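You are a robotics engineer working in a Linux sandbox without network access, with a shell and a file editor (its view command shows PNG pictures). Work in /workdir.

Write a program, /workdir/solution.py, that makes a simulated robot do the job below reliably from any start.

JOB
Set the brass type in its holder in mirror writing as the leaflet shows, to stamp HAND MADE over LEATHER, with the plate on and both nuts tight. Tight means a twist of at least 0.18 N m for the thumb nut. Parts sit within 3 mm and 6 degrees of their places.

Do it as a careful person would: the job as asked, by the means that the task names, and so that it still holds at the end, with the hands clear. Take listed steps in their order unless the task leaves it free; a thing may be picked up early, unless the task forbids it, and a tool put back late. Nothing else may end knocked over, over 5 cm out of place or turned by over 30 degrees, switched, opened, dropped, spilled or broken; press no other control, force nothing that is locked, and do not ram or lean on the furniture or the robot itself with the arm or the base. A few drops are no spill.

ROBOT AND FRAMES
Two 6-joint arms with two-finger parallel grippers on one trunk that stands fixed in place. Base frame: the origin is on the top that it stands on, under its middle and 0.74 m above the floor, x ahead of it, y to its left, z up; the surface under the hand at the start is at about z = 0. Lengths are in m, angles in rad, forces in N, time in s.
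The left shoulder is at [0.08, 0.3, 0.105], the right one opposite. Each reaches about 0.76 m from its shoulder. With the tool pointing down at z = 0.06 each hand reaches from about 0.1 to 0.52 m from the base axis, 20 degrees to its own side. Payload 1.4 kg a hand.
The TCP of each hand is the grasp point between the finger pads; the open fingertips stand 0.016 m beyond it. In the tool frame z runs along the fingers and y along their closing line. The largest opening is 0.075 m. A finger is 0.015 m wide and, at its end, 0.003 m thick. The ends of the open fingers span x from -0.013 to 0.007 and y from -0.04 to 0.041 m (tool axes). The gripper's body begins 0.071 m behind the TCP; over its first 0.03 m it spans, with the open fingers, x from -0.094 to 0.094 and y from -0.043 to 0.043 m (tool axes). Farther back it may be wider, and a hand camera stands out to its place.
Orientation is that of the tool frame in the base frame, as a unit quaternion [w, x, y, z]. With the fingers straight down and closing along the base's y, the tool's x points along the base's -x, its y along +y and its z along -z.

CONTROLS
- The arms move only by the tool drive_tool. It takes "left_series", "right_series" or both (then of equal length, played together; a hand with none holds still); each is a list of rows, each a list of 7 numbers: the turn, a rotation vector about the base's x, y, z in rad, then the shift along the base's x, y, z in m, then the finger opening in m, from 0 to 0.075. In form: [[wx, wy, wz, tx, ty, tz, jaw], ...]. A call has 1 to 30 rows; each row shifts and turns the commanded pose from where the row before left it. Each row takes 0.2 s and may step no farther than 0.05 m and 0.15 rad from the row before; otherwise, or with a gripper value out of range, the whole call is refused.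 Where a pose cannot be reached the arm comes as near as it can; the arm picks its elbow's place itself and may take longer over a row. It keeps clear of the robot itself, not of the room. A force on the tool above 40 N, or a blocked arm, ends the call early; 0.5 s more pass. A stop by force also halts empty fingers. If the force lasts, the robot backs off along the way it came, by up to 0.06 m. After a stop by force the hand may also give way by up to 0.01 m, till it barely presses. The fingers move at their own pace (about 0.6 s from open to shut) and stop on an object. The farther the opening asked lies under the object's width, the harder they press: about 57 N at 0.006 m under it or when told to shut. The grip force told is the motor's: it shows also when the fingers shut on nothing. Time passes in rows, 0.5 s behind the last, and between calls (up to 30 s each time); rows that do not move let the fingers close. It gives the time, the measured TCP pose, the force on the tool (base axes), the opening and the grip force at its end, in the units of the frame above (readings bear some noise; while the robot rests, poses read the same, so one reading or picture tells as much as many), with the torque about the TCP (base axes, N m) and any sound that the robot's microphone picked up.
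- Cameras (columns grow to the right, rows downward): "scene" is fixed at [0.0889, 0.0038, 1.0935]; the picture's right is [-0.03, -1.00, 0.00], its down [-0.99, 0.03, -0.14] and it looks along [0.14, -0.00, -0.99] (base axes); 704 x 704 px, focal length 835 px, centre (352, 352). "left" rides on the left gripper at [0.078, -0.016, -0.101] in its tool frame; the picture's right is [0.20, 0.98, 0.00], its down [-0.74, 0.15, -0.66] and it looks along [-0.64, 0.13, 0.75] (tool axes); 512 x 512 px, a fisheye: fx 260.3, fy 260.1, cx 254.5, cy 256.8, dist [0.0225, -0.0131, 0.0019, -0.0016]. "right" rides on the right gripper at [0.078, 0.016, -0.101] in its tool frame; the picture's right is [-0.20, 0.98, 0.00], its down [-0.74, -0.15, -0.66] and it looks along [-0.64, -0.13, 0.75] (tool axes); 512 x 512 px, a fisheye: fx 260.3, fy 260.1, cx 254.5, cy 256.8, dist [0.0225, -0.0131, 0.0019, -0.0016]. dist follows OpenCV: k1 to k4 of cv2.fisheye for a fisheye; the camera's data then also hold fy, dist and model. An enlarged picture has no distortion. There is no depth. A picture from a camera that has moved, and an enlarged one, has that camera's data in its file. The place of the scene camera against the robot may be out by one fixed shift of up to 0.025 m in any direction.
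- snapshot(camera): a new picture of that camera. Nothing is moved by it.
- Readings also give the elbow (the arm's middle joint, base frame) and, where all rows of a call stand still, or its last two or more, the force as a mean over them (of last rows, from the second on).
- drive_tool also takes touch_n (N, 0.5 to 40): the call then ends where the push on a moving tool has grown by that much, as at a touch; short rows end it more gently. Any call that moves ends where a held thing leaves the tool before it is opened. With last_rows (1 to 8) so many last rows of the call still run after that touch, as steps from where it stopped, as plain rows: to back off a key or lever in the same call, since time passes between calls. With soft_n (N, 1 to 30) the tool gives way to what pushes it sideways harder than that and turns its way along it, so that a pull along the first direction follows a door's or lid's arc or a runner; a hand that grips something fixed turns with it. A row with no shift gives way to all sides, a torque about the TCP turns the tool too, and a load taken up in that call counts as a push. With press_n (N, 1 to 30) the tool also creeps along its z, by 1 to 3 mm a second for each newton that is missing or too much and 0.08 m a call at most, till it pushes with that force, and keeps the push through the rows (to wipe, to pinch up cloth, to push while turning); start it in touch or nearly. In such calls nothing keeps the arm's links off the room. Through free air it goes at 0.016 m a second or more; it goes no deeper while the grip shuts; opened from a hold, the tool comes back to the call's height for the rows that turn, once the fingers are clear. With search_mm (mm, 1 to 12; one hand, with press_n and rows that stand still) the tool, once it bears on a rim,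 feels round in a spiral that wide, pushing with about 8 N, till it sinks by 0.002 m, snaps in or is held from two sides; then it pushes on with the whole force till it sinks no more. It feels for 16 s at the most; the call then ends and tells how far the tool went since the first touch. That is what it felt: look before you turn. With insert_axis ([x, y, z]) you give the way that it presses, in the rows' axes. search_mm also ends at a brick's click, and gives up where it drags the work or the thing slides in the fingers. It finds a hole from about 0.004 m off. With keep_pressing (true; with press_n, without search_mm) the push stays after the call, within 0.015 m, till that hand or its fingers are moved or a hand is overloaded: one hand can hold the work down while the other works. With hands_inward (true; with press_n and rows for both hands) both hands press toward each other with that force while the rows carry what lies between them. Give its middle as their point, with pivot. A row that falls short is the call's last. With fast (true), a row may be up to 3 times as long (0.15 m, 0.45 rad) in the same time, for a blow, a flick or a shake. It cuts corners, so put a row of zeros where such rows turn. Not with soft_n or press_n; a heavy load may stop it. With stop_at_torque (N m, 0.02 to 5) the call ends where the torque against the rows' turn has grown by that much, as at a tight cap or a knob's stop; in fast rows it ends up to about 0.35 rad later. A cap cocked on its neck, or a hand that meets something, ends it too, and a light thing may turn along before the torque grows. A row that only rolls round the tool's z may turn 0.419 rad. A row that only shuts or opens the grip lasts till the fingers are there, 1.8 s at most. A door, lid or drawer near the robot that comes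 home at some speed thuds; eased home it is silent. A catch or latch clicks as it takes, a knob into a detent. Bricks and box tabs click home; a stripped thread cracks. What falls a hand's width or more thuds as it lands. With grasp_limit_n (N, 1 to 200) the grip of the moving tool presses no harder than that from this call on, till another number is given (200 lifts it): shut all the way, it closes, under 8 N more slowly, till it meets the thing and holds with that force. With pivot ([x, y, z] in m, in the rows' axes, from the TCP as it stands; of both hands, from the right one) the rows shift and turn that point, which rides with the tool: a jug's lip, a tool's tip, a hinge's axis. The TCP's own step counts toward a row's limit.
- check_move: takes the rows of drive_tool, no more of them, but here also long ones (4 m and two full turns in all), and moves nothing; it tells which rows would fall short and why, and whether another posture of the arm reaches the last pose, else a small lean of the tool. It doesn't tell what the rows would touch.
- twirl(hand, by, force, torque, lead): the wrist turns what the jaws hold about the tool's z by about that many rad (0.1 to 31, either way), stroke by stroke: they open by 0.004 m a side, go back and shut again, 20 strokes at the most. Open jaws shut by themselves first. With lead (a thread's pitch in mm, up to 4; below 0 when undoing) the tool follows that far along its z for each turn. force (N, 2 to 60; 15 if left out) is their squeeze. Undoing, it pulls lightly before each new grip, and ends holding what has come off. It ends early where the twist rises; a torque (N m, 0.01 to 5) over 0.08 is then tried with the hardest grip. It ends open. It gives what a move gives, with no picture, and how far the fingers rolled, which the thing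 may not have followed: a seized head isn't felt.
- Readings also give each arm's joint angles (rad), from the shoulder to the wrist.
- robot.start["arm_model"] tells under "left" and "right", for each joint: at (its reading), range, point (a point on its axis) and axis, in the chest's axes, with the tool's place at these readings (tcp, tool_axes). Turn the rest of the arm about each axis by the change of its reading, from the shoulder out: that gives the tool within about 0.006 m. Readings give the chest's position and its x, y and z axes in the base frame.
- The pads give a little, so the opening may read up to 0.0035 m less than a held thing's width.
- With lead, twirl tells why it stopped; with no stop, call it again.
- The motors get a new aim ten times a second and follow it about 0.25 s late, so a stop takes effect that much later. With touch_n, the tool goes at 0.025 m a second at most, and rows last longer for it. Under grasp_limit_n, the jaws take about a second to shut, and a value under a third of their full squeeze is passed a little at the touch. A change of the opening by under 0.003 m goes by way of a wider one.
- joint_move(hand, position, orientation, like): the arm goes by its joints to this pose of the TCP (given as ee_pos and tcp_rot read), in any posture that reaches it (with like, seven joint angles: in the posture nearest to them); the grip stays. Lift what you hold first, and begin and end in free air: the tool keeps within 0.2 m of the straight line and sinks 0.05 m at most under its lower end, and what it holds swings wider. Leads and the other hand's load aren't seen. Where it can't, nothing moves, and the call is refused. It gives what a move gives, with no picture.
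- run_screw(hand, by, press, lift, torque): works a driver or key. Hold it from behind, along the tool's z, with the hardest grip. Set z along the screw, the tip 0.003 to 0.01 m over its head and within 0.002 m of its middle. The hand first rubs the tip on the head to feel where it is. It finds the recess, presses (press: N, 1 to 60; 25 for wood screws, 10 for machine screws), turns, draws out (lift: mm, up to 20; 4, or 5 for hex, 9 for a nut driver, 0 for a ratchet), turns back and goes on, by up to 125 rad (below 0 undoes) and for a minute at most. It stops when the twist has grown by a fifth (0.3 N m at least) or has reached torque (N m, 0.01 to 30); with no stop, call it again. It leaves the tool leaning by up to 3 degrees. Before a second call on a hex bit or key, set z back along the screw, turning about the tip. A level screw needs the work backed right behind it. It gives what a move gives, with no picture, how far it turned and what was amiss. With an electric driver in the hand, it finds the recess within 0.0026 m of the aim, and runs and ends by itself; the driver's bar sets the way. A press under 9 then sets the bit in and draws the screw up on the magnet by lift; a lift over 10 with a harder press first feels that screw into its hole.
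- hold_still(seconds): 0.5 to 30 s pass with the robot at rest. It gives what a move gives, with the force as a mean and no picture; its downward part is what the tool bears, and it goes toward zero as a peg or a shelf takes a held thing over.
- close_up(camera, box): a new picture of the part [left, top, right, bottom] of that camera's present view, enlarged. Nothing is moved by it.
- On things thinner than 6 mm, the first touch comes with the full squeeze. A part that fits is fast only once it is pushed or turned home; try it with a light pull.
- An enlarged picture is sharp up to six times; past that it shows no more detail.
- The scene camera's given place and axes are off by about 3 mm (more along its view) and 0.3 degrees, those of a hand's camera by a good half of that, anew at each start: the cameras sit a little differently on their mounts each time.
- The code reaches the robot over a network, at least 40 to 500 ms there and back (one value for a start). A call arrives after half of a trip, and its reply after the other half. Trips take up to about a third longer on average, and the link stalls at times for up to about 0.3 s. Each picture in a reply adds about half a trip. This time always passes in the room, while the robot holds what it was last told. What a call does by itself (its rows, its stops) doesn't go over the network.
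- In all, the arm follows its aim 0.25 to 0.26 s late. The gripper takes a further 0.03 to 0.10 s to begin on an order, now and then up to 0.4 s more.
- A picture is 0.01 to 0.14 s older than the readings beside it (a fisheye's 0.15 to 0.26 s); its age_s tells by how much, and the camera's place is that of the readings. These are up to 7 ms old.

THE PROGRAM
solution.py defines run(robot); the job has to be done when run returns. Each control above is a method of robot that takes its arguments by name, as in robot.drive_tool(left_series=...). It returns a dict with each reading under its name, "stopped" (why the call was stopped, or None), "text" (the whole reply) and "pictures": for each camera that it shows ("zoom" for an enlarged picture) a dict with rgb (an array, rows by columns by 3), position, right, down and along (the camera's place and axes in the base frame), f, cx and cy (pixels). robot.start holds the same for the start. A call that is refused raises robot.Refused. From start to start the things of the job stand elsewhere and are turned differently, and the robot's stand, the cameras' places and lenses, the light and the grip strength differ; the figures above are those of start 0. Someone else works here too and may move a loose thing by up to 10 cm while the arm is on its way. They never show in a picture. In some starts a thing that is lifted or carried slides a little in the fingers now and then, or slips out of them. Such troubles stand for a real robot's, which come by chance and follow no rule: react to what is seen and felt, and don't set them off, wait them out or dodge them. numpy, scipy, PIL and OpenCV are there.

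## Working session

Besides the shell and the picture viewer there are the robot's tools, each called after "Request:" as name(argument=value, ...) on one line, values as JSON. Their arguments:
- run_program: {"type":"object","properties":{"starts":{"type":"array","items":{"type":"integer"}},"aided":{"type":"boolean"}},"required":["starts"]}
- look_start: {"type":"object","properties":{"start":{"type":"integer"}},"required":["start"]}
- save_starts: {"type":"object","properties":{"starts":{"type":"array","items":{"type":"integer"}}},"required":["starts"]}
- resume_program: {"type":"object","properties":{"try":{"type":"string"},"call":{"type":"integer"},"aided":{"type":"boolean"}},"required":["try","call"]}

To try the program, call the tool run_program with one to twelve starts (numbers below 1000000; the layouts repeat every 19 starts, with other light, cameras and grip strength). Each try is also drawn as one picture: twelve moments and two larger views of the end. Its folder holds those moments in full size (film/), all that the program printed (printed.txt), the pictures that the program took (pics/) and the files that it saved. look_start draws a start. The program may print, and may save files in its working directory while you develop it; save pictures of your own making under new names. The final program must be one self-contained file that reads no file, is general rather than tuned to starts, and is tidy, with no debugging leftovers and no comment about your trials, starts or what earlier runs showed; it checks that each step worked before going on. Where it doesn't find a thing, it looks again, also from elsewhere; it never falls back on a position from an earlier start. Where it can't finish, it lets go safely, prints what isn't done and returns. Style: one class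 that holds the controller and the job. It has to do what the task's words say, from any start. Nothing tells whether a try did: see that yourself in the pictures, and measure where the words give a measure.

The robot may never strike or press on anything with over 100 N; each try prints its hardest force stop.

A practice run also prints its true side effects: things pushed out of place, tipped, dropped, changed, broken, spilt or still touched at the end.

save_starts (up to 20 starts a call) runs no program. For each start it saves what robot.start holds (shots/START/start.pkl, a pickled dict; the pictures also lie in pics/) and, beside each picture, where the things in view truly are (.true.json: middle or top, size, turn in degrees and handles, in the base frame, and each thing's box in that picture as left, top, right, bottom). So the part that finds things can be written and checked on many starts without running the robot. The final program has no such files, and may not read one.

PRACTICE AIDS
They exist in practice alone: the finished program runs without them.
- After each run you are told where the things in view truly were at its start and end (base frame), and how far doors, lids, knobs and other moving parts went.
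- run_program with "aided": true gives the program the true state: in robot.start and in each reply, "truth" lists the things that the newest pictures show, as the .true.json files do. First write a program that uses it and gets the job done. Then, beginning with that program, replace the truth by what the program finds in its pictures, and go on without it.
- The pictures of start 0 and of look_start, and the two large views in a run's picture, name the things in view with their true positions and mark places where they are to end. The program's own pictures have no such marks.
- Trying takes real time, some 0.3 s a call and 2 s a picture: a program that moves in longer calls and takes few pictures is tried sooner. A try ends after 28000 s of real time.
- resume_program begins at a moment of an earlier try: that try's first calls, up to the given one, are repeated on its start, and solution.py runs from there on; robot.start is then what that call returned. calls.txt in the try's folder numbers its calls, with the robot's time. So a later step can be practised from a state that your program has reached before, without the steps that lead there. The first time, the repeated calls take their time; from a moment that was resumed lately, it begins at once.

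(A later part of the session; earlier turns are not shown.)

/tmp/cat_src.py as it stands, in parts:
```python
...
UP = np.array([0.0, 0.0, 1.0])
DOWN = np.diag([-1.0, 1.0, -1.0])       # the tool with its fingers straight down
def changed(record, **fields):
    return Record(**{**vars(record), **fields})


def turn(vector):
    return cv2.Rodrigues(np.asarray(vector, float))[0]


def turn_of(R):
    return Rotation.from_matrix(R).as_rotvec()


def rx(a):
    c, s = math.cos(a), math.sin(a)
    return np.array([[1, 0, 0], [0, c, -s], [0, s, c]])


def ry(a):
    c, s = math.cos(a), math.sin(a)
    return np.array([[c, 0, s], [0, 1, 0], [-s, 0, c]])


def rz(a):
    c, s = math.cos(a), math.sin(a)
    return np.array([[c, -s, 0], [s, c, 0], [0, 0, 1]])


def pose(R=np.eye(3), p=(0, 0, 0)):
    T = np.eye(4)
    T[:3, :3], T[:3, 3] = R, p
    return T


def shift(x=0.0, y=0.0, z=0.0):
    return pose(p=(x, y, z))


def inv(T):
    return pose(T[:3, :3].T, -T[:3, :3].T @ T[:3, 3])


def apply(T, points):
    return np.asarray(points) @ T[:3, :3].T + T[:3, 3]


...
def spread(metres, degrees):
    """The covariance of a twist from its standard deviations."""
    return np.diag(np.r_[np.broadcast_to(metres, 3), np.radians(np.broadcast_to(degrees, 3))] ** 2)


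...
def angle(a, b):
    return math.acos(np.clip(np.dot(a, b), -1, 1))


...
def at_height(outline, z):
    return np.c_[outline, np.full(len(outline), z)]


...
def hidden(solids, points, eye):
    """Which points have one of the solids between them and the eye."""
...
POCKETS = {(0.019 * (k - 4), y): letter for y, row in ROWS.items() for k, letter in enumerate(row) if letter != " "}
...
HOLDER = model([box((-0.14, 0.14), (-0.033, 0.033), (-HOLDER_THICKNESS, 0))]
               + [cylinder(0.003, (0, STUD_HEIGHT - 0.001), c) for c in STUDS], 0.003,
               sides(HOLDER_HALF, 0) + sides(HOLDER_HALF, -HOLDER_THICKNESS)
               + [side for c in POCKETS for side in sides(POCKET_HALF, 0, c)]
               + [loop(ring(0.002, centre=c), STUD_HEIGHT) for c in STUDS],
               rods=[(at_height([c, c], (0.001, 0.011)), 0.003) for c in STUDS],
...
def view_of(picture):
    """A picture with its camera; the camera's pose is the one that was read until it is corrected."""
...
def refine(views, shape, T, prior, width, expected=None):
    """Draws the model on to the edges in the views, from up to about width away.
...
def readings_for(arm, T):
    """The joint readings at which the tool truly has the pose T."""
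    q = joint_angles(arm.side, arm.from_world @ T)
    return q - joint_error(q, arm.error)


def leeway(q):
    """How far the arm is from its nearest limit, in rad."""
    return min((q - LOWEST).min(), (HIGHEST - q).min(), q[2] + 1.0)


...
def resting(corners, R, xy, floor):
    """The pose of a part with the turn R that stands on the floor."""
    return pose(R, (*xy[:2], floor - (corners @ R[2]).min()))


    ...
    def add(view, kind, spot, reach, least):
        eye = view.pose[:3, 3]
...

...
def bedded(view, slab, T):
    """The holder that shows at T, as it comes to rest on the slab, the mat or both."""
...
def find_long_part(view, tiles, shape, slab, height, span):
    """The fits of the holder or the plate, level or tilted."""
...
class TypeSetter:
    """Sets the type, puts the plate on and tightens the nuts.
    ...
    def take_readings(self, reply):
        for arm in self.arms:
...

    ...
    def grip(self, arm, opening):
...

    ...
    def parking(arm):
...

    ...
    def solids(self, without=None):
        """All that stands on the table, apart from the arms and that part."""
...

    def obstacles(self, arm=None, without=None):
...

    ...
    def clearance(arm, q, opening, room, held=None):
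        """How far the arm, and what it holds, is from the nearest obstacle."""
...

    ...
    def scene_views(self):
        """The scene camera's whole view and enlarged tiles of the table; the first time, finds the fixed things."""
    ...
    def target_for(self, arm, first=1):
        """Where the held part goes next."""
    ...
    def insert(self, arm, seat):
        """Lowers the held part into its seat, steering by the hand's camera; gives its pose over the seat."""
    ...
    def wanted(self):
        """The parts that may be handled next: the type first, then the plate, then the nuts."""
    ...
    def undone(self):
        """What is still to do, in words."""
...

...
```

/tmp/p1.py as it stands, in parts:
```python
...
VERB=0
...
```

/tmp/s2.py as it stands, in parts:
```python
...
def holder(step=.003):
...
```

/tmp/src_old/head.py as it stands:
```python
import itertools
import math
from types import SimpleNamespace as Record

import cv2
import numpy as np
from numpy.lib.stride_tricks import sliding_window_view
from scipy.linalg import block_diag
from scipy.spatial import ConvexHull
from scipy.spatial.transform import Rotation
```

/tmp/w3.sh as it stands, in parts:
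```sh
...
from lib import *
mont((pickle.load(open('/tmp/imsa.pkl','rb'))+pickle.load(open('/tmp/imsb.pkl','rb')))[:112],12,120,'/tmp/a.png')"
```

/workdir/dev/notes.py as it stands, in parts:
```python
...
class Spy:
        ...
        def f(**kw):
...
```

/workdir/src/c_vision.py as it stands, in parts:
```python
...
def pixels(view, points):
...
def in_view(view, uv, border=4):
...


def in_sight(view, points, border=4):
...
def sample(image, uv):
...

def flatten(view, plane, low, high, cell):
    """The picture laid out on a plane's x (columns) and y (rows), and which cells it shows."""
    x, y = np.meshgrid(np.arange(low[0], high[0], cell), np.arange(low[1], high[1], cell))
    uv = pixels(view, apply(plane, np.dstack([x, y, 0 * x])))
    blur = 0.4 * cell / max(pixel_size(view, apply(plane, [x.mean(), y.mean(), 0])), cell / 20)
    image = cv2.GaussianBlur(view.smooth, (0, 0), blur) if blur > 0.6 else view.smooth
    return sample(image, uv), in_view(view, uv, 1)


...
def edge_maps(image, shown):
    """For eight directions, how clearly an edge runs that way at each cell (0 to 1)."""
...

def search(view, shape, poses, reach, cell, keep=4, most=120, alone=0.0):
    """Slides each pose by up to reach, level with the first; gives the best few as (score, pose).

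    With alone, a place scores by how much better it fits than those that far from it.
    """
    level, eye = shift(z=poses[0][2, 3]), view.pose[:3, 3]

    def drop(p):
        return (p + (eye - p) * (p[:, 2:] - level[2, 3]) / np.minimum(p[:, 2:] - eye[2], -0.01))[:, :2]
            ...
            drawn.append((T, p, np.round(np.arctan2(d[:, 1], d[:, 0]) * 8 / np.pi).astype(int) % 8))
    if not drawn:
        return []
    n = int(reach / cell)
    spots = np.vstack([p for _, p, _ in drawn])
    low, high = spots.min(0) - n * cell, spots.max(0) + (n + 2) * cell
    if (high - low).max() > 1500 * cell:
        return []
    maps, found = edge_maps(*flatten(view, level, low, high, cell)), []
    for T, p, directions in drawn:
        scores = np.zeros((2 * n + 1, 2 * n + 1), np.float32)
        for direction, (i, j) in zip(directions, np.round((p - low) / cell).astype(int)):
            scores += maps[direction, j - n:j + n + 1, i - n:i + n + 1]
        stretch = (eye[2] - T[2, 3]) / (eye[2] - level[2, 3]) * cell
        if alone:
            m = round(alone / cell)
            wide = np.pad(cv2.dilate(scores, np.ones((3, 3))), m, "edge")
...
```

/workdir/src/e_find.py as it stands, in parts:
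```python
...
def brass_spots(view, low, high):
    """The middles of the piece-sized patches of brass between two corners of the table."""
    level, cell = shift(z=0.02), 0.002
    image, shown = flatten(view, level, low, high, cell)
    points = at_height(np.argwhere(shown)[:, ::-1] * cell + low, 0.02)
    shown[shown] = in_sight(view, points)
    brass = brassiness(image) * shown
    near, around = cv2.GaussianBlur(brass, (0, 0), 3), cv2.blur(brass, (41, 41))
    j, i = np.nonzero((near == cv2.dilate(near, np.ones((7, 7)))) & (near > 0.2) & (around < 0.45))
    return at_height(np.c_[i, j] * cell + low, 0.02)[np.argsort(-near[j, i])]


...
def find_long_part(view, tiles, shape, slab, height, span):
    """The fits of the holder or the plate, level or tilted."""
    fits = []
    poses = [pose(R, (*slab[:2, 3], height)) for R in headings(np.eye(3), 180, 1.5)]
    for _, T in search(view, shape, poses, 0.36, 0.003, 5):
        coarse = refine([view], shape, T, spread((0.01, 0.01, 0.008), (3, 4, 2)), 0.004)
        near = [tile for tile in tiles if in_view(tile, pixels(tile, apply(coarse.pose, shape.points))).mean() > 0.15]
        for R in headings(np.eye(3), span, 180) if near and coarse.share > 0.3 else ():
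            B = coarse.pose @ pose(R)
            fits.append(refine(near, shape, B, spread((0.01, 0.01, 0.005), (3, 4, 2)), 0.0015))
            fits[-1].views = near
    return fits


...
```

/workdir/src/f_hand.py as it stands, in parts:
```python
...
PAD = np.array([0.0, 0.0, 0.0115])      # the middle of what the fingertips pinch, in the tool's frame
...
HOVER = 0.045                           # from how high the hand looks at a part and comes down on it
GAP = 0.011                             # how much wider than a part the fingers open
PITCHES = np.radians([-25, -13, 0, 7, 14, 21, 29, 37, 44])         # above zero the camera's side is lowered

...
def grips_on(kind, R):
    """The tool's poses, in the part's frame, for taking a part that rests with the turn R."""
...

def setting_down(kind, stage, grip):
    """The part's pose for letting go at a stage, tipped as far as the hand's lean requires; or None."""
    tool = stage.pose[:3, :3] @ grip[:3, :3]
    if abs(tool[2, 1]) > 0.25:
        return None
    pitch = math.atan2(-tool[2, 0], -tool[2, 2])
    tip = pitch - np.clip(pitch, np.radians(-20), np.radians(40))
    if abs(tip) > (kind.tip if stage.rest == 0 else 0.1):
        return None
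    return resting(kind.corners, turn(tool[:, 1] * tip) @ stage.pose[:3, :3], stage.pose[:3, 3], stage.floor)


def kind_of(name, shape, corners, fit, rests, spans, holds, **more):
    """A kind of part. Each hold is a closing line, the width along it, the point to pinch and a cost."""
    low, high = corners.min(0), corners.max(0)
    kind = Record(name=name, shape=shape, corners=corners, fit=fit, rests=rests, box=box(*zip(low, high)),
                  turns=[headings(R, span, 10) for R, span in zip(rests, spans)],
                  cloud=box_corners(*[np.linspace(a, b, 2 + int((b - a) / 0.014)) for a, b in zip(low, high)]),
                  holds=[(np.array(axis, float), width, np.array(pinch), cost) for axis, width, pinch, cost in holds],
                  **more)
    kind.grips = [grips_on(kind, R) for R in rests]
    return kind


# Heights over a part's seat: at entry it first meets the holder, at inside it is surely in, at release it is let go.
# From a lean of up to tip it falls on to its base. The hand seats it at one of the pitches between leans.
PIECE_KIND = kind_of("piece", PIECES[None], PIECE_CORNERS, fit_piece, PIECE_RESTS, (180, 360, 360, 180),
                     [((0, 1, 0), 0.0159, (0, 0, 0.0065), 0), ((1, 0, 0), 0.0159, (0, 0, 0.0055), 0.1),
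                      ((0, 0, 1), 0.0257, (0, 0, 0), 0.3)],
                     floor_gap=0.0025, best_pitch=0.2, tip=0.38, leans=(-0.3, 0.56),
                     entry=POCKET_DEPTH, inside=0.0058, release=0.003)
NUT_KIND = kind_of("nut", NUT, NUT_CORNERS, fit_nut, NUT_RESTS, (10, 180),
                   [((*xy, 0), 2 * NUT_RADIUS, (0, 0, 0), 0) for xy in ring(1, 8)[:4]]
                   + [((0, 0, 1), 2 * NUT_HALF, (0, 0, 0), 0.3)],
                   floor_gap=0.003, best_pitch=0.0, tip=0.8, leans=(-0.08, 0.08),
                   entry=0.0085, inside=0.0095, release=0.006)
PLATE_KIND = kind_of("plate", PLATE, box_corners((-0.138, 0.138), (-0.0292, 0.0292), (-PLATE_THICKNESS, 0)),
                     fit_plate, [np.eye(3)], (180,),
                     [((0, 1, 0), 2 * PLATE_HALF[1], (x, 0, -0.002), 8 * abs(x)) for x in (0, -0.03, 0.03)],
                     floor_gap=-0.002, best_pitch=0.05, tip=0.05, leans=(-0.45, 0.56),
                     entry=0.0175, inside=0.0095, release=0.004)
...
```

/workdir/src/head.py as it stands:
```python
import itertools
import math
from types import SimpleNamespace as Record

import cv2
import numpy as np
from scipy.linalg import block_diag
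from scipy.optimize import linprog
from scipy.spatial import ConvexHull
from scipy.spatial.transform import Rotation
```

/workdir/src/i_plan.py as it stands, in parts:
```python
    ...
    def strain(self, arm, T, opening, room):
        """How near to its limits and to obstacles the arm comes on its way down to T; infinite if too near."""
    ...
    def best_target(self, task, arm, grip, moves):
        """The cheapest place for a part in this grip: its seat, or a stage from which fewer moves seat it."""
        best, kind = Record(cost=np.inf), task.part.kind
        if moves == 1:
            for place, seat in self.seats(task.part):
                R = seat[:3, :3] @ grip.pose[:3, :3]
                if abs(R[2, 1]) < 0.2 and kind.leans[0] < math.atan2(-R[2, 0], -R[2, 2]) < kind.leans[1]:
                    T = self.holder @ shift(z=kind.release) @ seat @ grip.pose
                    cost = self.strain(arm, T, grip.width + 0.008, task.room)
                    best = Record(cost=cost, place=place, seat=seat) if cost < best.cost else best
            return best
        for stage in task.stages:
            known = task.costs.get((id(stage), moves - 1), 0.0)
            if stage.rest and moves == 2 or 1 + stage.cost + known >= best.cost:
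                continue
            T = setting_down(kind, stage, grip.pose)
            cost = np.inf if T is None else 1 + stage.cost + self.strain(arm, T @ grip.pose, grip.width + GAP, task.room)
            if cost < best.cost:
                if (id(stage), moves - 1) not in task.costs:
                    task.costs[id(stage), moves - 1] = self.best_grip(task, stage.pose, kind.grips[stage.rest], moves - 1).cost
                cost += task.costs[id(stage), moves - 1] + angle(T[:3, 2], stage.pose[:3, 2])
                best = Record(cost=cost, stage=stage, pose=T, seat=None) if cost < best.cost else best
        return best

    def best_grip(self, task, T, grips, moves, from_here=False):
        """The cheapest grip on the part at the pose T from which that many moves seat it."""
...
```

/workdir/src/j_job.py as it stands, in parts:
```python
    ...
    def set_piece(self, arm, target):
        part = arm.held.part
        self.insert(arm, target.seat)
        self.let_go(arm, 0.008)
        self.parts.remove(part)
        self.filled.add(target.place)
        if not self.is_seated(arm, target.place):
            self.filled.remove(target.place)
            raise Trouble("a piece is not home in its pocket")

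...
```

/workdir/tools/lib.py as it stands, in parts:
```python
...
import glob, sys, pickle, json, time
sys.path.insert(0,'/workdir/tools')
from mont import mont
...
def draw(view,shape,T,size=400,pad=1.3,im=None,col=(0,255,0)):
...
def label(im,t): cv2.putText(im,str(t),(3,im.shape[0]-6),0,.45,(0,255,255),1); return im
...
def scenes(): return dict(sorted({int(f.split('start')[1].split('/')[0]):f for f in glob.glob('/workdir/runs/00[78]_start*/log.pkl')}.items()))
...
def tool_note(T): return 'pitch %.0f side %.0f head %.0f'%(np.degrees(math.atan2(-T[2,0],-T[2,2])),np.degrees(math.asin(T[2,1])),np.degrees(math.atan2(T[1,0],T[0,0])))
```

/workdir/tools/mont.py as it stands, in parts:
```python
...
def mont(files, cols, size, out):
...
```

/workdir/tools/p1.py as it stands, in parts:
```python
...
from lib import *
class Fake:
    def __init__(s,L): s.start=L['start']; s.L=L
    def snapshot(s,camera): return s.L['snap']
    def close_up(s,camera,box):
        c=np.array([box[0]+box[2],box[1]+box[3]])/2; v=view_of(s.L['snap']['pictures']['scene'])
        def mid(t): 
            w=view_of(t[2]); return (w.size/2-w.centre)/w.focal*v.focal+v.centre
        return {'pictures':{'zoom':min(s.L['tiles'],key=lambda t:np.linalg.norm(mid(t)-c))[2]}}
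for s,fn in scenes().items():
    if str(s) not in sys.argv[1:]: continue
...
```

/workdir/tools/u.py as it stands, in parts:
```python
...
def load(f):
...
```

```bash
cd /workdir && cat > /tmp/q1.py <<'E'
import sys; sys.path.insert(0,'/workdir/tools')
from lib import *
import lib
VERB[0]=1
src=open('/workdir/tools/p1.py').read()
exec(src[src.index('class Fake'):src.index('for s,fn')])
L=pickle.load(open(scenes()[7],'rb')); job=TypeSetter(Fake(L)); job.take_readings(L['park'])
whole,tiles=job.scene_views()
ims=[]
for fit in find_long_part(whole,tiles,HOLDER,job.slab,0.027,180):
    T=bedded(whole,job.slab,fit.pose); f=refine(fit.views,HOLDER,T,spread((0.01, 0.01, 0.003), (0.7, 0.7, 2)), 0.0015)
    print(fit.share,fit.pose[:3,3],np.degrees(turn_of(fit.pose[:3,:3])),'|',T[:3,3],np.degrees(turn_of(T[:3,:3])),f.share,len(fit.views))
    ims.append(draw(whole,HOLDER,fit.pose))
mont(ims,len(ims),350,'/tmp/a.png')
E
python3 /tmp/q1.py; grep -A3 "^== 7\|^7" truth_all.txt | head; cat /tmp/w3.sh; ls /tmp/*.py | head -80
```

```text
0.3935695290565491 [ 0.5468 -0.057   0.0332] [-3.8123 -2.996  90.1907] | [ 0.5561 -0.0555  0.017 ] [-0.     -0.     90.2383] 0.43495121598243713 2
0.43826615810394287 [0.5468 0.0206 0.032 ] [-4.1315 -2.919  90.0484] | [0.5554 0.023  0.017 ] [-0.     -0.     90.1001] 0.4623775780200958 2
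0.3796483874320984 [ 0.4351 -0.0061  0.0187] [ 1.3593  3.5674 87.7842] | [ 0.4302 -0.0075  0.029 ] [-0.     -0.     87.8131] 0.37653496861457825 3
0.871612683250332 [ 0.5764 -0.0554  0.0269] [ 3.5895 -2.5836 92.7161] | [ 0.5823 -0.0544  0.017 ] [ 0.     -0.     92.7565] 0.0 2
0.8109028523997067 [ 0.5778 -0.0365  0.0244] [ 4.4513 -4.2147 93.5425] | [ 0.5822 -0.0357  0.017 ] [-0.      0.     93.6207] 0.0 2
(python3 /tmp/w3.py a 0 1 2 3 4 5 6 7 > /tmp/oa &  python3 /tmp/w3.py b 8 9 10 12 13 15 16 18 >/tmp/ob; wait); cat /tmp/oa /tmp/ob; python3 -c "
import sys; sys.path.insert(0,'/workdir/tools')
from lib import *
mont((pickle.load(open('/tmp/imsa.pkl','rb'))+pickle.load(open('/tmp/imsb.pkl','rb')))[:112],12,120,'/tmp/a.png')"
/tmp/cal1.py
/tmp/cal2.py
/tmp/cal3.py
/tmp/cal4.py
/tmp/cat_src.py
/tmp/p1.py
/tmp/p2.py
/tmp/p3.py
/tmp/q1.py
/tmp/q2.py
/tmp/q3.py
/tmp/q4.py
/tmp/s1.py
/tmp/s2.py
/tmp/s3.py
/tmp/s4.py
/tmp/s5.py
/tmp/v1.py
/tmp/v2.py
/tmp/v3.py
/tmp/v4.py
/tmp/w1.py
/tmp/w2.py
/tmp/w3.py
/tmp/w4.py
/tmp/w5.py
```

View /tmp/a.png

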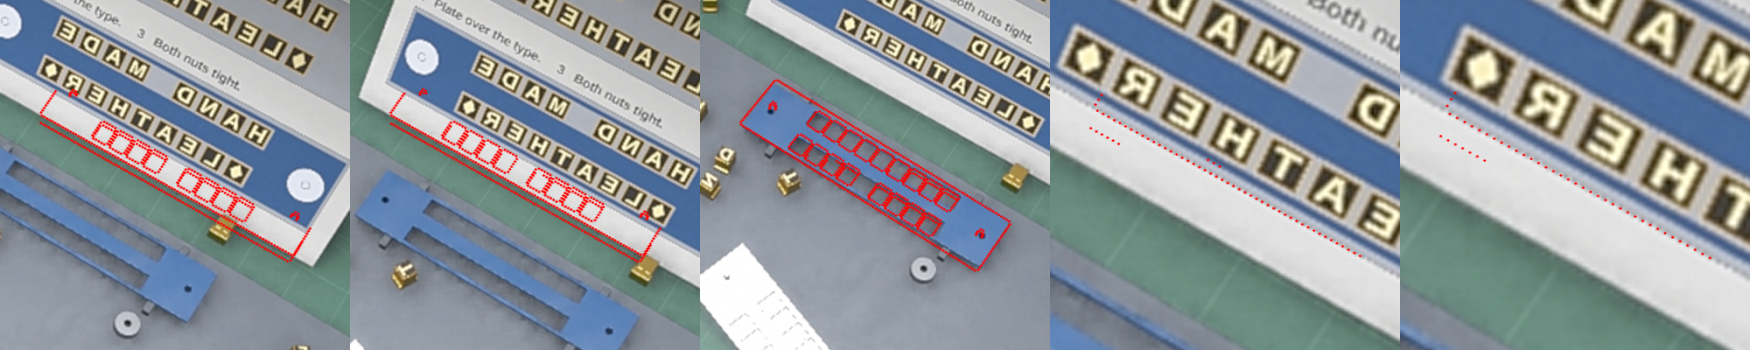

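```bash
cd /workdir && cat /tmp/w3.py | head -40; python3 - <<'E'
import sys; sys.path.insert(0,'/workdir/tools')
from lib import *
L=pickle.load(open(scenes()[7],'rb'))
cv2.imwrite('/tmp/b.png',L['snap']['pictures']['scene']['rgb'][:,:,::-1])
E
```

```text
import sys; sys.path.insert(0,'/workdir/tools')
from lib import *
W=pickle.load(open('/tmp/w2.pkl','rb')); ims=[]; OUT={}
for s,fn in scenes().items():
    if len(sys.argv)>2 and str(s) not in sys.argv[2:]: continue
    L=pickle.load(open(fn,'rb')); v=view_of(L['snap']['pictures']['scene']); tiles=[view_of(t[2]) for t in L['tiles']]; t0=time.time(); w=Record(**W[s]); 
    f=find_slab(v); g=refine(tiles,SLAB,f.pose,spread(.01,[.2,.2,2]),.002); up=shift(z=SLAB_TOP-g.pose[2,3]); S=levelled(up@g.pose)
    for t in tiles+[v]: t.pose=up@t.read
    Hh=bedded(v,S,up@inv(w.up)@w.holder); lf=find_leaflet(v,S)
    fixed=[cylinder(.05,(0,.05)),cylinder(.035,(0,.1)),cylinder(.055,(0,.16),(.06,.3)),cylinder(.055,(0,.16),(.06,-.3))]
    for t,(x,y,_) in zip(tiles,L['tiles']): t.blockers=placed(lf.pose,LEAFLET.solids,.002)+placed(Hh,HOLDER.solids[:1],.001)+fixed+placed(S,SLAB.solids,-.002); t.low=np.array([x-.145,y-.125]); t.high=np.array([x+.145,y+.125])
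    P=small_parts(tiles,S); found=[p for p in P if p.kind is PIECE_KIND]; N=sorted([p for p in P if p.kind is NUT_KIND],key=lambda p:-p.score-p.lone)
    for g in N[:3]: ims.append(label(draw(g.view,NUT,g.pose,size=120),f'{s} N{g.score:.2f} {g.lone:.2f}'))
    tr={tuple(t['centre']):t for t in L['start']['truth'][1:]+L['snap']['truth'][1:]}.values()
    E=[];bad=[]
    for t in tr:
        g=min(found,key=lambda g:np.linalg.norm(g.pose[:2,3]-t['centre'][:2])); n='*' if 'diamond' in t['name'] else t['name'].split()[1].upper()
        d=g.pose[:3,3]-t['centre']; tilt=np.degrees(angle(g.pose[:3,2],UP))
        if np.linalg.norm(d)>.03: bad.append(('miss',n,t['centre'])); continue
        E.append(d); dy=(np.degrees(math.atan2(g.pose[1,0],g.pose[0,0]))-t['yaw']+180)%360-180
        if n in 'HN*': dy=(dy+90)%180-90
        if abs(tilt-t['tilt'])>4 or (g.letter!=n and (t['tilt']==0 or g.letter)) or (t['tilt']==0 and abs(dy)>7): bad.append((n,g.letter,round(tilt),t['tilt'],round(dy)))
    print(s,'leaf %.2f'%lf.share,len(found),''.join(sorted(g.letter or '?' for g in found)),'min %.2f'%min(g.score for g in found),bad,'nuts',['%.2f/%.2f'%(g.score,g.lone) for g in N[:4]],round(time.time()-t0),flush=True)
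pickle.dump(ims,open('/tmp/ims%s.pkl'%sys.argv[1],'wb'))
```

View /tmp/b.png

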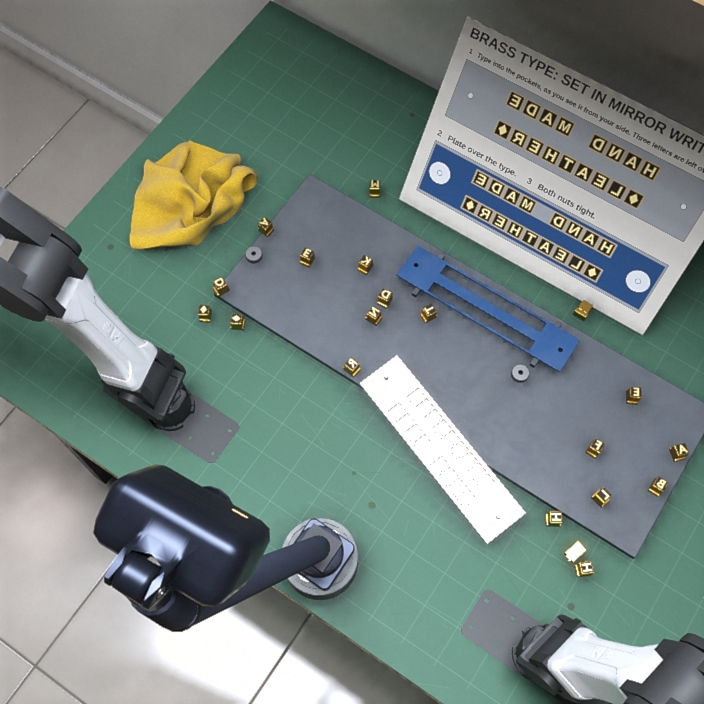

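```bash
cd /workdir && python3 - <<'E'
s=open('src/c_vision.py').read()
s=s.replace('''def flatten(view, plane, low, high, cell):
    """The picture laid out on a plane's x (columns) and y (rows), and which cells it shows."""
    x, y = np.meshgrid(np.arange(low[0], high[0], cell), np.arange(low[1], high[1], cell))
    uv = pixels(view, apply(plane, np.dstack([x, y, 0 * x])))
''','''def flatten(view, plane, low, high, cell, masks=()):
    """The picture laid out on a plane's x (columns) and y (rows), and which cells it shows past these solids."""
    x, y = np.meshgrid(np.arange(low[0], high[0], cell), np.arange(low[1], high[1], cell))
    points = apply(plane, np.dstack([x, y, 0 * x]))
    uv, masked = pixels(view, points), hidden(masks, points.reshape(-1, 3), view.pose[:3, 3]).reshape(x.shape)
''').replace("return sample(image, uv), in_view(view, uv, 1)","return sample(image, uv), in_view(view, uv, 1) & ~masked")
s=s.replace("def search(view, shape, poses, reach, cell, keep=4, most=120, alone=0.0):","def search(view, shape, poses, reach, cell, keep=4, most=120, alone=0.0, masks=()):")
s=s.replace("edge_maps(*flatten(view, level, low, high, cell)), []","edge_maps(*flatten(view, level, low, high, cell, masks)), []")
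open('src/c_vision.py','w').write(s)
s=open('src/e_find.py').read()
s=s.replace('''    image, shown = flatten(view, level, low, high, cell)
    points = at_height(np.argwhere(shown)[:, ::-1] * cell + low, 0.02)
    shown[shown] = in_sight(view, points)
''','''    image, shown = flatten(view, level, low, high, cell, view.blockers)
''')
s=s.replace("in search(view, shape, poses, 0.36, 0.003, 5):","in search(changed(view, blockers=[]), shape, poses, 0.36, 0.003, 8, masks=view.blockers):")
s=s.replace('''            fits[-1].views = near
    return fits''','''            fits[-1].views = near
    return [fit for fit in fits if fit.count > 0.2 * len(shape.points)]''')
open('src/e_find.py','w').write(s)
E
python3 /tmp/q1.py; python3 tools/p1.py 7
```

```text
0.41243529319763184 [ 0.4353 -0.0066  0.0242] [ 0.2594  4.9671 88.3073] | [ 0.4331 -0.0072  0.029 ] [-0.     -0.     88.3566] 0.4821675419807434 3
0.30034977197647095 [ 0.4401 -0.0044  0.0269] [ 0.9399  2.0344 97.4348] | [ 0.439  -0.0047  0.029 ] [-0.     -0.     97.4456] 0.30011051893234253 3
0.3326280117034912 [ 0.438  -0.0067  0.0184] [ 0.4583  1.523  86.4154] | [ 0.4329 -0.0081  0.029 ] [-0.     -0.     86.4204] 0.33057570457458496 3
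0.8520688414573669 [ 0.2151 -0.0641  0.0227] [ -8.0706 -12.517   70.5591] | [ 0.2139 -0.0645  0.0267] [-4.4703 -6.2522 70.8309] 0.8174160718917847 5
0.2586081624031067 [ 0.4518 -0.0096  0.029 ] [ 1.9895 -2.6138 80.595 ] | [ 0.4518 -0.0096  0.029 ] [ 0.    -0.    80.615] 0.2565808892250061 3
0.2533137798309326 [ 0.4562 -0.0018  0.0234] [ -0.6071   4.0648 100.3709] | [ 0.4534 -0.0026  0.029 ] [ -0.       0.     100.4079] 0.24525023996829987 3
0.8537558913230896 [ 0.2151 -0.0641  0.0228] [ -8.1129 -12.4729  70.552 ] | [ 0.2139 -0.0645  0.0267] [-4.4707 -6.2518 70.8231] 0.8184912800788879 5
0.3753897249698639 [ 0.2367 -0.01    0.0209] [ -0.3226 -13.0462  68.3663] | [ 0.234  -0.0111  0.029 ] [-0.     -0.     68.6427] 0.5248128771781921 6
7 0 71.0
```

```bash
cd /workdir && cat > tools/p2.py <<'E'
import sys; sys.path.insert(0,'/workdir/tools')
from lib import *
def load_job(s):
    L=pickle.load(open(scenes()[s],'rb')); job=TypeSetter(Record(start=L['start'])); job.take_readings(L['park']); Y=Record(**pickle.load(open(f'/tmp/lay{s}.pkl','rb')))
    job.slab,job.leaflet,job.holder=Y.slab,Y.leaflet,Y.holder; job.plate=Record(kind=PLATE_KIND,pose=Y.plate,letter=None,on_bars=True)
    job.parts=[Record(kind=PIECE_KIND if k=='piece' else NUT_KIND,pose=T,letter=l) for k,T,l in Y.parts]
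    for a in job.arms: a.parked=a.calibrated=True; a.aim=a.q
    need=list(POCKETS.values())+list('KFB')
    for p in job.parts:
        if p.letter in need: need.remove(p.letter)
    for p in job.parts: p.true=p.letter or (need.pop(0) if p.kind is PIECE_KIND else None)
    return job,need
if __name__=='__main__':
  for s in map(int,sys.argv[1:]):
    job,need=load_job(s); out=[]; t0=time.time(); worst=0
    for n in range(70):
        if not job.undone(): break
        t1=time.time(); w=job.wanted()
        if not w:
            if len(job.filled)<17: out.append('unseen:'+''.join(l for p,l in POCKETS.items() if p not in job.filled)); job.filled=set(POCKETS); continue
            out.append('unseen nut'); break
        plan=job.plan(w)
        if plan is None:
            out.append('NOPLAN'+str([(p.letter or p.kind.name,p.pose[:3,3].round(3).tolist(),round(np.degrees(angle(p.pose[:3,2],UP)))) for p in w]))
            if len(job.filled)<17: job.filled=set(POCKETS); job.parts=[p for p in job.parts if p not in w]; continue
            if not job.plate_on: job.plate_on=True; continue
            break
        arm,part=plan.arm,plan.part
        for a in job.arms: a.parked=a is not arm; a.q=job.parking(a)
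        arm.held=Record(part=part,pose=inv(plan.grip.pose),width=plan.grip.width)
        tg=job.target_for(arm,1+(part.kind is PIECE_KIND and part.letter is None)); worst=max(worst,time.time()-t1)
        if tg is None: out.append('NOTARGET'); break
        name=(part.letter or {'piece':'?','plate':'P','nut':'o'}[part.kind.name])
        if tg.seat is None:
            part.pose=tg.stage.pose; arm.q=readings_for(arm,shift(z=HOVER)@tg.pose@plan.grip.pose); out.append(f'{name}{arm.name[0]}>{plan.moves}')
            if part.pose[2,2]>.9: part.letter=part.true
        else:
            arm.q=readings_for(arm,shift(z=HOVER)@job.holder@tg.seat@plan.grip.pose); out.append(f'{name}{arm.name[0]}')
            if part.kind is PLATE_KIND: job.plate_on=True
            else:
                job.parts=[p for p in job.parts if p is not part]
                if part.kind is NUT_KIND: job.nuts_on[tg.place]=True
                else: job.filled.add(tg.place)
        arm.held=None
    print(s,len(out),'%.0fs worst %.0f'%(time.time()-t0,worst),' '.join(out),flush=True)
E
(timeout 550 python3 tools/p2.py 0 1 2 3 4 5 6 7 > /tmp/o1.txt 2>&1) & (timeout 550 python3 tools/p2.py 8 9 10 12 13 15 16 18 > /tmp/o2.txt 2>&1); wait; cat /tmp/o1.txt /tmp/o2.txt
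```

```text
Traceback (most recent call last):
  File "/workdir/tools/p2.py", line 25, in <module>
    if len(job.filled)<17: job.filled=set(POCKETS); job.parts=[p for p in job.parts if p not in w]; continue
                                                                                       ^^^^^^^^^^
ValueError: The truth value of an array with more than one element is ambiguous. Use a.any() or a.all()
Traceback (most recent call last):
  File "/workdir/tools/p2.py", line 25, in <module>
    if len(job.filled)<17: job.filled=set(POCKETS); job.parts=[p for p in job.parts if p not in w]; continue
                                                                                       ^^^^^^^^^^
ValueError: The truth value of an array with more than one element is ambiguous. Use a.any() or a.all()
```

```bash
cd /workdir && sed -i 's/self.parts.remove(part)/self.parts = [other for other in self.parts if other is not part]/' src/j_job.py && sed -i 's/if p not in w\]/if all(p is not x for x in w)]/' tools/p2.py
(timeout 550 python3 tools/p2.py 0 1 2 3 4 5 6 7 > /tmp/o1.txt 2>&1) & (timeout 550 python3 tools/p2.py 8 9 10 12 13 15 16 18 > /tmp/o2.txt 2>&1); wait; cat /tmp/o1.txt /tmp/o2.txt
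```

```text
0 18 6s worst 1 Ar Er Mr Er Tr Ar Er Dr *l *l Al Rl Dl>2 Dl NOPLAN[('piece', [0.199, -0.312, 0.009], 96), ('piece', [0.507, -0.415, 0.008], 90), ('piece', [0.509, -0.03, 0.008], 89)] Pl ol or
1 16 8s worst 1 Er Hr Ar Tr *r Lr Rl Dl *l Al Ar>2 Al NOPLAN[('piece', [0.174, -0.052, 0.008], 91), ('piece', [0.176, 0.007, 0.008], 91), ('piece', [0.166, 0.095, 0.009], 96), ('piece', [0.483, 0.367, 0.008], 89)] Pl ol NOPLAN[('nut', [0.186, 0.336, 0.005], 0)]
2 19 7s worst 1 Dl Al *l El Rl Ml *l Al El Lr Hr Tr Hr Er>2 Er NOPLAN[('piece', [0.209, 0.222, 0.009], 96), ('piece', [0.496, 0.068, 0.009], 97), ('piece', [0.509, 0.306, 0.008], 90)] Pr or ol
3 16 6s worst 0 Er Ar Hr Dr Hr *r Tr Mr *r Dr Al Nl NOPLAN[('A', [0.128, -0.287, 0.024], 1), ('piece', [0.093, -0.084, 0.009], 96), ('piece', [0.097, 0.066, 0.009], 97), ('piece', [0.405, -0.433, 0.009], 98)] Pl ol or
4 19 7s worst 1 Hr Er Ar Hr Nr Ar Er Tr *l El Ml Rl Lr Dr>2 Dr NOPLAN[('piece', [0.24, 0.281, 0.008], 90), ('piece', [0.505, -0.032, 0.008], 90), ('piece', [0.519, 0.092, 0.008], 90)] Pr or ol
5 23 6s worst 1 Hr Er Rr *r Dr Ar Hr *r Lr Er Al Nl Dl Tl>2 Tl Er>2 Er Mr>2 Mr NOPLAN[('piece', [0.221, -0.2, 0.009], 96)] Pr or ol
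6 23 7s worst 1 Nr Er Er Hr Tr Er Dl *l Dl Ll Ml Al *l Rl>2 Rl Ar>2 Ar Hr>2 Hl NOPLAN[('piece', [0.475, -0.224, 0.008], 90)] Pl ol or
7 20 7s worst 1 Al El Ml Rl Nl Tl *l Dl Ar Lr Er Hr Hr *l Dl>2 Dl NOPLAN[('piece', [0.195, -0.288, 0.009], 97), ('piece', [0.515, -0.127, 0.008], 90)] Pl ol or
8 18 10s worst 1 Dl Al Dl Al *l *l Rl Nl El Hl Ar Er Er>2 Er NOPLAN[('piece', [0.417, -0.368, 0.008], 90), ('piece', [0.527, -0.272, 0.009], 97), ('piece', [0.525, -0.074, 0.008], 90), ('piece', [0.504, 0.22, 0.008], 90)] Pr or ol
Traceback (most recent call last):
  File "/workdir/tools/p2.py", line 15, in <module>
    job,need=load_job(s); out=[]; t0=time.time(); worst=0
             ~~~~~~~~^^^
  File "/workdir/tools/p2.py", line 11, in load_job
    for p in job.parts: p.true=p.letter or (need.pop(0) if p.kind is PIECE_KIND else None)
                                            ~~~~~~~~^^^
IndexError: pop from empty list
```

```bash
cd /workdir && python3 - <<'E'
s=open('src/f_hand.py').read()
a=s.index("def setting_down"); b=s.index("def kind_of")
s=s[:a]+'''def settings_down(kind, stage, grip):
    """The part's poses for letting go at a stage: level, or tipped so far that the hand need not lean too much."""
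    tool = stage.pose[:3, :3] @ grip[:3, :3]
    if abs(tool[2, 1]) > 0.25:
        return []
    pitch = math.atan2(-tool[2, 0], -tool[2, 2])
    most = 0.1 if stage.rest else abs(grip[:2, 1]) @ kind.tips
    tips = {pitch - min(max(pitch, low), high) for low, high in np.radians([(-20, 40), (-27, 44), (-33, 47)])}
    return [resting(kind.corners, turn(tool[:, 1] * tip) @ stage.pose[:3, :3], stage.pose[:3, 3], stage.floor)
            for tip in tips if abs(tip) < most]


'''+s[b:]
s=s.replace("tip=0.38,","tips=(0.5, 0.39),").replace("tip=0.8,","tips=(0.7, 0.7),").replace("tip=0.05,","tips=(0.05, 0.05),")
s=s.replace("# From a lean of up to tip it falls on to its base.","# Tipped about its x or y by up to tips, it falls on to its base.")
s=s.replace("[-25, -13, 0, 7, 14, 21, 29, 37, 44]","[-29, -24, -13, 0, 7, 14, 21, 29, 37, 44]")
open('src/f_hand.py','w').write(s)
s=open('src/i_plan.py').read()
a=s.index("            T = setting_down("); b=s.index("        return best\n\n    def best_grip")
s=s[:a]+'''            for T in settings_down(kind, stage, grip.pose):
                cost = 1 + stage.cost + 2 * angle(T[:3, 2], stage.pose[:3, 2]) ** 2
                if cost + known < best.cost:
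                    cost += self.strain(arm, T @ grip.pose, grip.width + GAP, task.room)
                if cost + known < best.cost:
                    if key not in task.costs:
                        task.costs[key] = known = self.best_grip(task, stage.pose, kind.grips[stage.rest], moves - 1).cost
                    best = Record(cost=cost + known, stage=stage, pose=T, seat=None) if cost + known < best.cost else best
'''+s[b:]
s=s.replace("            known = task.costs.get((id(stage), moves - 1), 0.0)\n","            known = task.costs.get(key := (id(stage), moves - 1), moves - 2)\n")
open('src/i_plan.py','w').write(s)
s=open('tools/p2.py').read()
s=s.replace("(need.pop(0) if p.kind is PIECE_KIND else None)","((need or ['K']).pop(0) if p.kind is PIECE_KIND else None)")
open('tools/p2.py','w').write(s)
E
(timeout 550 python3 tools/p2.py 0 1 2 3 4 5 6 7 > /tmp/o1.txt 2>&1) & (timeout 550 python3 tools/p2.py 8 9 10 12 13 15 16 18 > /tmp/o2.txt 2>&1); wait; cat /tmp/o1.txt /tmp/o2.txt
```

```text
0 27 19s worst 3 Ar Er Mr Er Tr Ar Er Dr *l *l Al Rl Dl>2 Dl ?r>3 ?r>2 Hr ?r>3 ?r>2 Nr ?r>3 ?r>2 Hr unseen:L Pr or ol
1 27 19s worst 4 Er Hr Ar Tr *r Lr Rl Dl *l Al ?l>2 Nl Ar>2 Al ?l>3 ?l>2 Dl ?l>3 ?l>2 Ml ?l>3 ?l>2 El unseen:EH Pl ol NOPLAN[('nut', [0.186, 0.336, 0.005], 0)]
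2 25 12s worst 3 Dl Al *l El Rl Ml *l Al El Lr Hr Tr Hr Er>2 Er ?l>3 ?l>2 Nl ?l>3 ?l>2 Al NOPLAN[('piece', [0.209, 0.222, 0.009], 96)] Pl ol or
3 25 18s worst 5 Er Ar Hr Dr Hr *r Tr Mr *r Dr Al Nl ?r>2 Rr ?r>3 ?l>2 El ?r>3 ?r>2 Er NOPLAN[('A', [0.128, -0.287, 0.024], 1)] Pr or or>2 or
4 26 12s worst 2 Hr Er Ar Hr Nr Ar Er Tr *l El Ml Rl Lr Dr>2 Dr ?l>2 Dl ?l>3 ?l>2 Al ?l>3 ?r>2 *r Pr or ol
5 25 14s worst 5 Hr Er Rr *r Dr Ar Hr *r Lr Er Al Nl Dl Tl>2 Tl Er>2 Er Mr>2 Mr ?r>3 ?r>2 Ar Pr or ol
6 25 23s worst 4 Nr Er Er Hr Tr Er Dl *l Dl Ll Ml Al *l Rl>2 Rl Ar>2 Ar Hr>2 Hl ?r>3 ?r>2 Al Pl ol or
7 25 12s worst 3 Al El Ml Rl Nl Tl *l Dl Ar Lr Er Hr Hr *l Dl>2 Dl ?r>3 ?r>2 Ar ?r>3 ?l>2 El Pl ol or
8 26 16s worst 3 Dl Al Dl Al *l *l Rl Nl El Hl Ar Er Er>2 Er ?r>2 Mr ?r>3 ?r>2 Tl ?r>3 ?r>2 Hr NOPLAN[('piece', [0.504, 0.22, 0.008], 90)] Pr or ol
9 26 14s worst 3 Er Nr Ar *r Hr Tr Ar Hr *r Mr Lr Rl Al Dl>2 Dl Er>2 Er Dl>2 Dr ?l>2 ?l>3 ?l>2 El Pl ol or
10 23 9s worst 3 Hr Ar Lr Er Dr Tr Ar Er Er Hr Mr Al Dl Nl *l ?l>2 Rl ?l>3 ?l>2 *r Pr or or
12 28 19s worst 3 Ar Hr Er *r Rr Ar Er Lr Er Al Ml>2 Mr Dl>2 Dl Dl>2 Dr Nl>2 Nl ?r>3 ?r>2 Hr ?l>3 ?r>2 Tr unseen:* Pr or or
13 25 15s worst 3 Ar Hr Nr Ar Lr Hr Er Tr Dl *l El *l Dl Rl>2 Rl ?l>3 ?r>2 Mr ?l>3 ?l>2 Al unseen:E Pl ol unseen nut
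15 25 14s worst 2 Dl Nl Hl *l *l Al Ml Dl Rl El Hr Tr Er Lr>2 Ll Ar>2 Ar Ar>2 Ar ?r>3 ?r>2 Er Pr or NOPLAN[('nut', [0.451, 0.142, 0.012], 90)]
16 23 12s worst 4 Ar Er Tr Ar Er *l Nl *l Ml Ll Al Rl Dl ?l>3 ?l>2 Hl ?r>3 ?r>2 Dl unseen:EH Pl ol or
18 24 9s worst 2 Lr Tr Nr Ar Mr Hr Rr Dr Er Hr *r Ar Er Dl ?r>2 Er Ar>2 Ar *r>2 *r Pr or or>2 or
```

```bash
cd /workdir && cat > /tmp/q2.py <<'E'
import sys; sys.path.insert(0,'/workdir/tools')
from p2 import *
ims=[]
for s,xy in ((1,(.186,.336)),(2,(.209,.222)),(3,(.128,-.287)),(8,(.504,.22)),(15,(.451,.142))):
    job,_=load_job(s); part=min(job.parts,key=lambda p:np.linalg.norm(p.pose[:2,3]-xy))
    L=pickle.load(open(scenes()[s],'rb')); v=view_of(L['snap']['pictures']['scene']); ims.append(label(draw(v,part.kind.shape,part.pose,330,9),s))
    job.parts=[p for p in job.parts if p is part or p.letter in ('K','F','B')]
    room=job.obstacles(without=part); R=[]
    for g in grips_on(part.kind,part.pose[:3,:3]):
        for arm in job.arms:
            T=part.pose@g.pose; q=readings_for(arm,T); qh=readings_for(arm,shift(z=HOVER)@T)
            if min(leeway(q),leeway(qh))>-0.05: R.append((min(job.clearance(arm,x,g.width+GAP,room) for x in (q,qh,.7*q+.3*qh)),leeway(q),leeway(qh),arm.name,tool_note(T),g.width))
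    print(s,part.pose[:3,2].round(2))
    for r in sorted(R,key=lambda r:-r[0])[:5]: print('   %.4f %.2f %.2f'%r[:3],*r[3:])
mont(ims,5,330,'/tmp/a.png')
E
python3 /tmp/q2.py
```

```text
1 [-0.  0.  1.]
   -0.0012 0.50 0.30 left pitch -13 side -0 head 180 0.0244
   -0.0030 0.35 0.16 left pitch -29 side -0 head 180 0.0244
   -0.0031 0.38 0.31 left pitch 29 side 0 head 135 0.0244
   -0.0031 0.40 0.21 left pitch -24 side -0 head 180 0.0244
   -0.0033 0.37 0.24 left pitch 37 side 0 head 135 0.0244
2 [ 0.36 -0.93 -0.1 ]
   -0.0017 0.57 0.45 left pitch 14 side 6 head -160 0.0257
   -0.0020 0.52 0.47 left pitch 21 side 6 head -161 0.0257
   -0.0021 0.40 0.43 left pitch 44 side 6 head -165 0.0257
   -0.0021 0.75 0.63 right pitch 44 side 6 head -165 0.0257
   -0.0023 0.47 0.47 left pitch 29 side 6 head -162 0.0257
3 [-0.   -0.01  1.  ]
   -0.0035 0.30 0.08 right pitch -29 side -0 head -93 0.0159
   -0.0046 0.29 0.08 right pitch -29 side 0 head 177 0.0159
   -0.0063 0.31 0.10 right pitch -24 side 0 head 177 0.0159
   -0.0081 0.30 0.08 right pitch -24 side -0 head -93 0.0159
   -0.0182 0.34 0.13 right pitch -13 side 0 head 177 0.0159
8 [-0.33 -0.94 -0.  ]
   -0.0003 0.64 0.47 left pitch 14 side 0 head 161 0.0257
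   -0.0003 0.84 0.68 left pitch 21 side 0 head 161 0.0257
   -0.0009 1.08 0.91 left pitch 29 side 0 head 161 0.0257
   -0.0017 1.13 1.14 left pitch 37 side 0 head 161 0.0257
   -0.0034 0.97 1.07 left pitch 44 side 0 head 161 0.0257
15 [ 0.99  0.14 -0.  ]
   -0.0009 0.66 0.50 left pitch 14 side 0 head -172 0.0244
   -0.0016 0.83 0.66 left pitch 21 side 0 head -172 0.0244
   -0.0018 1.02 0.86 left pitch 29 side 0 head -172 0.0244
   -0.0018 0.42 0.25 right pitch 44 side 0 head -172 0.0244
   -0.0021 0.94 1.04 left pitch 44 side 0 head -172 0.0244
```

View /tmp/a.png

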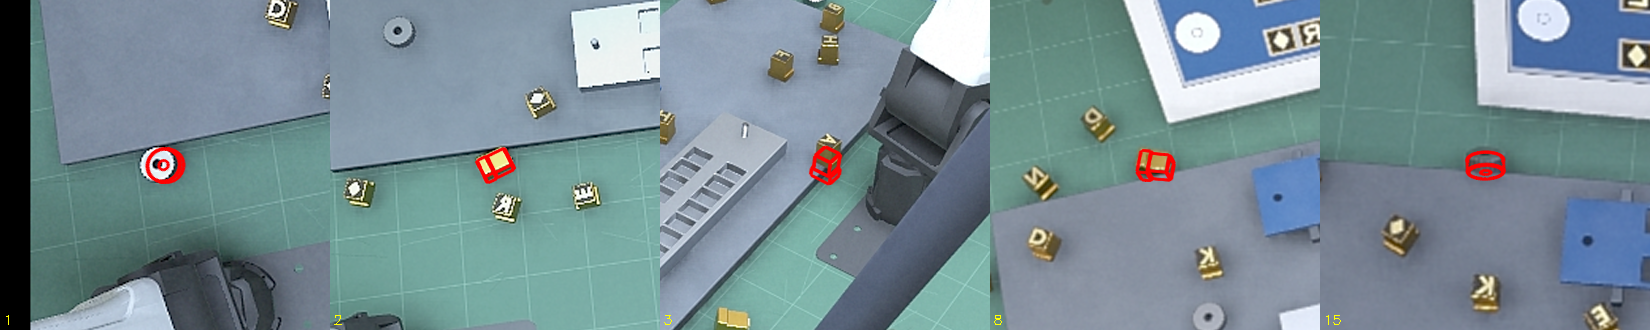

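```bash
cd /workdir && grep -n -A18 "^3 \|start 3\b" truth_all.txt | head -24; cat > /tmp/q3.py <<'E'
import sys; sys.path.insert(0,'/workdir/tools')
from p2 import *
job,_=load_job(3); part=min(job.parts,key=lambda p:np.linalg.norm(p.pose[:2,3]-(.128,-.287)))
job.parts=[p for p in job.parts if p is part or p.letter in ('K','F','B')]
room=job.obstacles(without=part); R=[]
print(job.slab)
for pitch in range(-45,60,5):
  for h in range(4):
   for skew in (0,-20,20):
    for side in (0,-15,15):
     for arm in job.arms:
        Rt=part.pose[:3,:3]@rz(np.radians(90*h+skew))@DOWN@rx(np.radians(side))@ry(-np.radians(pitch)); T=pose(Rt,apply(part.pose,(0,0,.0065))-Rt@PAD)
        q=readings_for(arm,T); qh=readings_for(arm,shift(z=HOVER)@T)
        if min(leeway(q),leeway(qh))>-0.0: R.append((min(job.clearance(arm,x,.027,room) for x in (q,qh,.7*q+.3*qh)),leeway(q),leeway(qh),arm.name,tool_note(T),skew,side,q.round(2)))
for n in ('left','right'):
  for r in sorted([r for r in R if r[3]==n],key=lambda r:-min(r[0],.004)-.01*min(r[1:3]))[:8]: print('   %.4f %.2f %.2f'%r[:3],*r[3:])
E
python3 /tmp/q3.py
```

```text
52:=== start 3
53-   type holder [0.205, -0.145, 0.027] [0.28, 0.066, 0.03] -90.0 0 [0.012, 0.042] {}
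54-   letter h type [0.272, -0.239, 0.025]  10.0 0 [0.012, 0.037] {}
55-   letter a type [0.138, -0.297, 0.025]  87.0 0 [0.012, 0.037] {}
56-   letter n type [0.08, 0.082, 0.013]  -131.0 0 [0.0, 0.025] {}
57-   letter d type [0.402, -0.022, 0.013]  -45.0 0 [0.0, 0.025] {}
58-   letter m type [0.331, 0.14, 0.025]  -67.0 0 [0.012, 0.037] {}
59-   letter a type [0.3, 0.184, 0.025]  18.0 0 [0.012, 0.037] {}
60-   letter d type [0.115, -0.039, 0.013]  -120.0 0 [0.0, 0.025] {}
61-   letter e type [0.102, -0.092, 0.009]  -57.0 97 [-0.002, 0.021] {}
62-   diamond type [0.399, 0.029, 0.013] [0.016, 0.02, 0.025] -10.0 0 [0.0, 0.025] {}
63-   letter l type [0.415, -0.442, 0.009]  -73.0 97 [-0.002, 0.021] {}
64-   letter e type [0.107, -0.468, 0.013]  28.0 0 [0.0, 0.025] {}
65-   letter a type [0.269, -0.16, 0.025]  -61.0 0 [0.012, 0.037] {}
66-   letter t type [0.405, -0.355, 0.013]  140.0 0 [0.0, 0.025] {}
67-   letter h type [0.211, -0.425, 0.025]  -61.0 0 [0.012, 0.037] {}
68-   letter e type [0.355, -0.447, 0.025]  151.0 0 [0.012, 0.037] {}
69-=== start 4
70-   type holder [0.305, -0.095, 0.027] [0.28, 0.066, 0.03] -90.0 0 [0.012, 0.042] {}
[[-0.0008  1.      0.      0.2491]
 [-1.     -0.0008  0.     -0.1334]
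 [ 0.     -0.      1.      0.012 ]
 [ 0.      0.      0.      1.    ]]
   -0.0039 1.04 0.96 left pitch 55 side -15 head 127 20 15 [-1.43  0.64  0.04 -1.66 -0.02  0.3 ]
   -0.0039 0.92 0.82 left pitch 50 side -15 head 124 20 15 [-1.42  0.68 -0.08 -1.49 -0.05  0.29]
   -0.0041 0.63 0.49 left pitch 45 side -15 head 101 0 15 [-1.35  0.81 -0.37 -1.17 -0.37 -0.02]
   -0.0067 0.78 0.67 left pitch 45 side -15 head 121 20 15 [-1.41  0.73 -0.22 -1.32 -0.08  0.28]
   -0.0036 0.42 0.24 left pitch 40 side -15 head 99 0 15 [-1.35  0.9  -0.58 -0.96 -0.37 -0.05]
   -0.0066 0.62 0.48 left pitch 40 side -15 head 119 20 15 [-1.4   0.79 -0.38 -1.14 -0.11  0.27]
   -0.0120 0.93 0.84 left pitch 55 side -15 head 107 0 15 [-1.34  0.7  -0.07 -1.56 -0.37  0.04]
   -0.0066 0.42 0.22 left pitch 35 side -15 head 117 20 15 [-1.4   0.89 -0.58 -0.94 -0.14  0.25]
   0.0030 0.28 0.07 right pitch -9 side 15 head -110 -20 -15 [ 0.44 -0.32  0.93 -0.31  0.08  0.77]
   0.0030 0.28 0.07 right pitch -14 side 15 head -109 -20 -15 [ 0.5  -0.24  0.91 -0.31  0.04  0.71]
   0.0030 0.27 0.06 right pitch -19 side 15 head -108 -20 -15 [ 0.56 -0.16  0.89 -0.31  0.01  0.66]
   0.0030 0.27 0.06 right pitch -24 side 15 head -106 -20 -15 [ 0.62 -0.07  0.87 -0.3  -0.02  0.61]
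   0.0022 0.27 0.05 right pitch -25 side 15 head -86 0 -15 [ 0.85 -0.13  0.92 -0.3  -0.08  0.71]
   0.0021 0.27 0.05 right pitch -20 side 15 head -88 0 -15 [ 0.79 -0.21  0.93 -0.3  -0.05  0.77]
   0.0017 0.26 0.04 right pitch -35 side -15 head 97 20 15 [-0.68  0.03  0.91 -0.3   0.15 -0.62]
   0.0015 0.26 0.05 right pitch -30 side -14 head 149 -20 15 [-0.03  0.05  0.81 -0.29 -0.02 -0.44]
```

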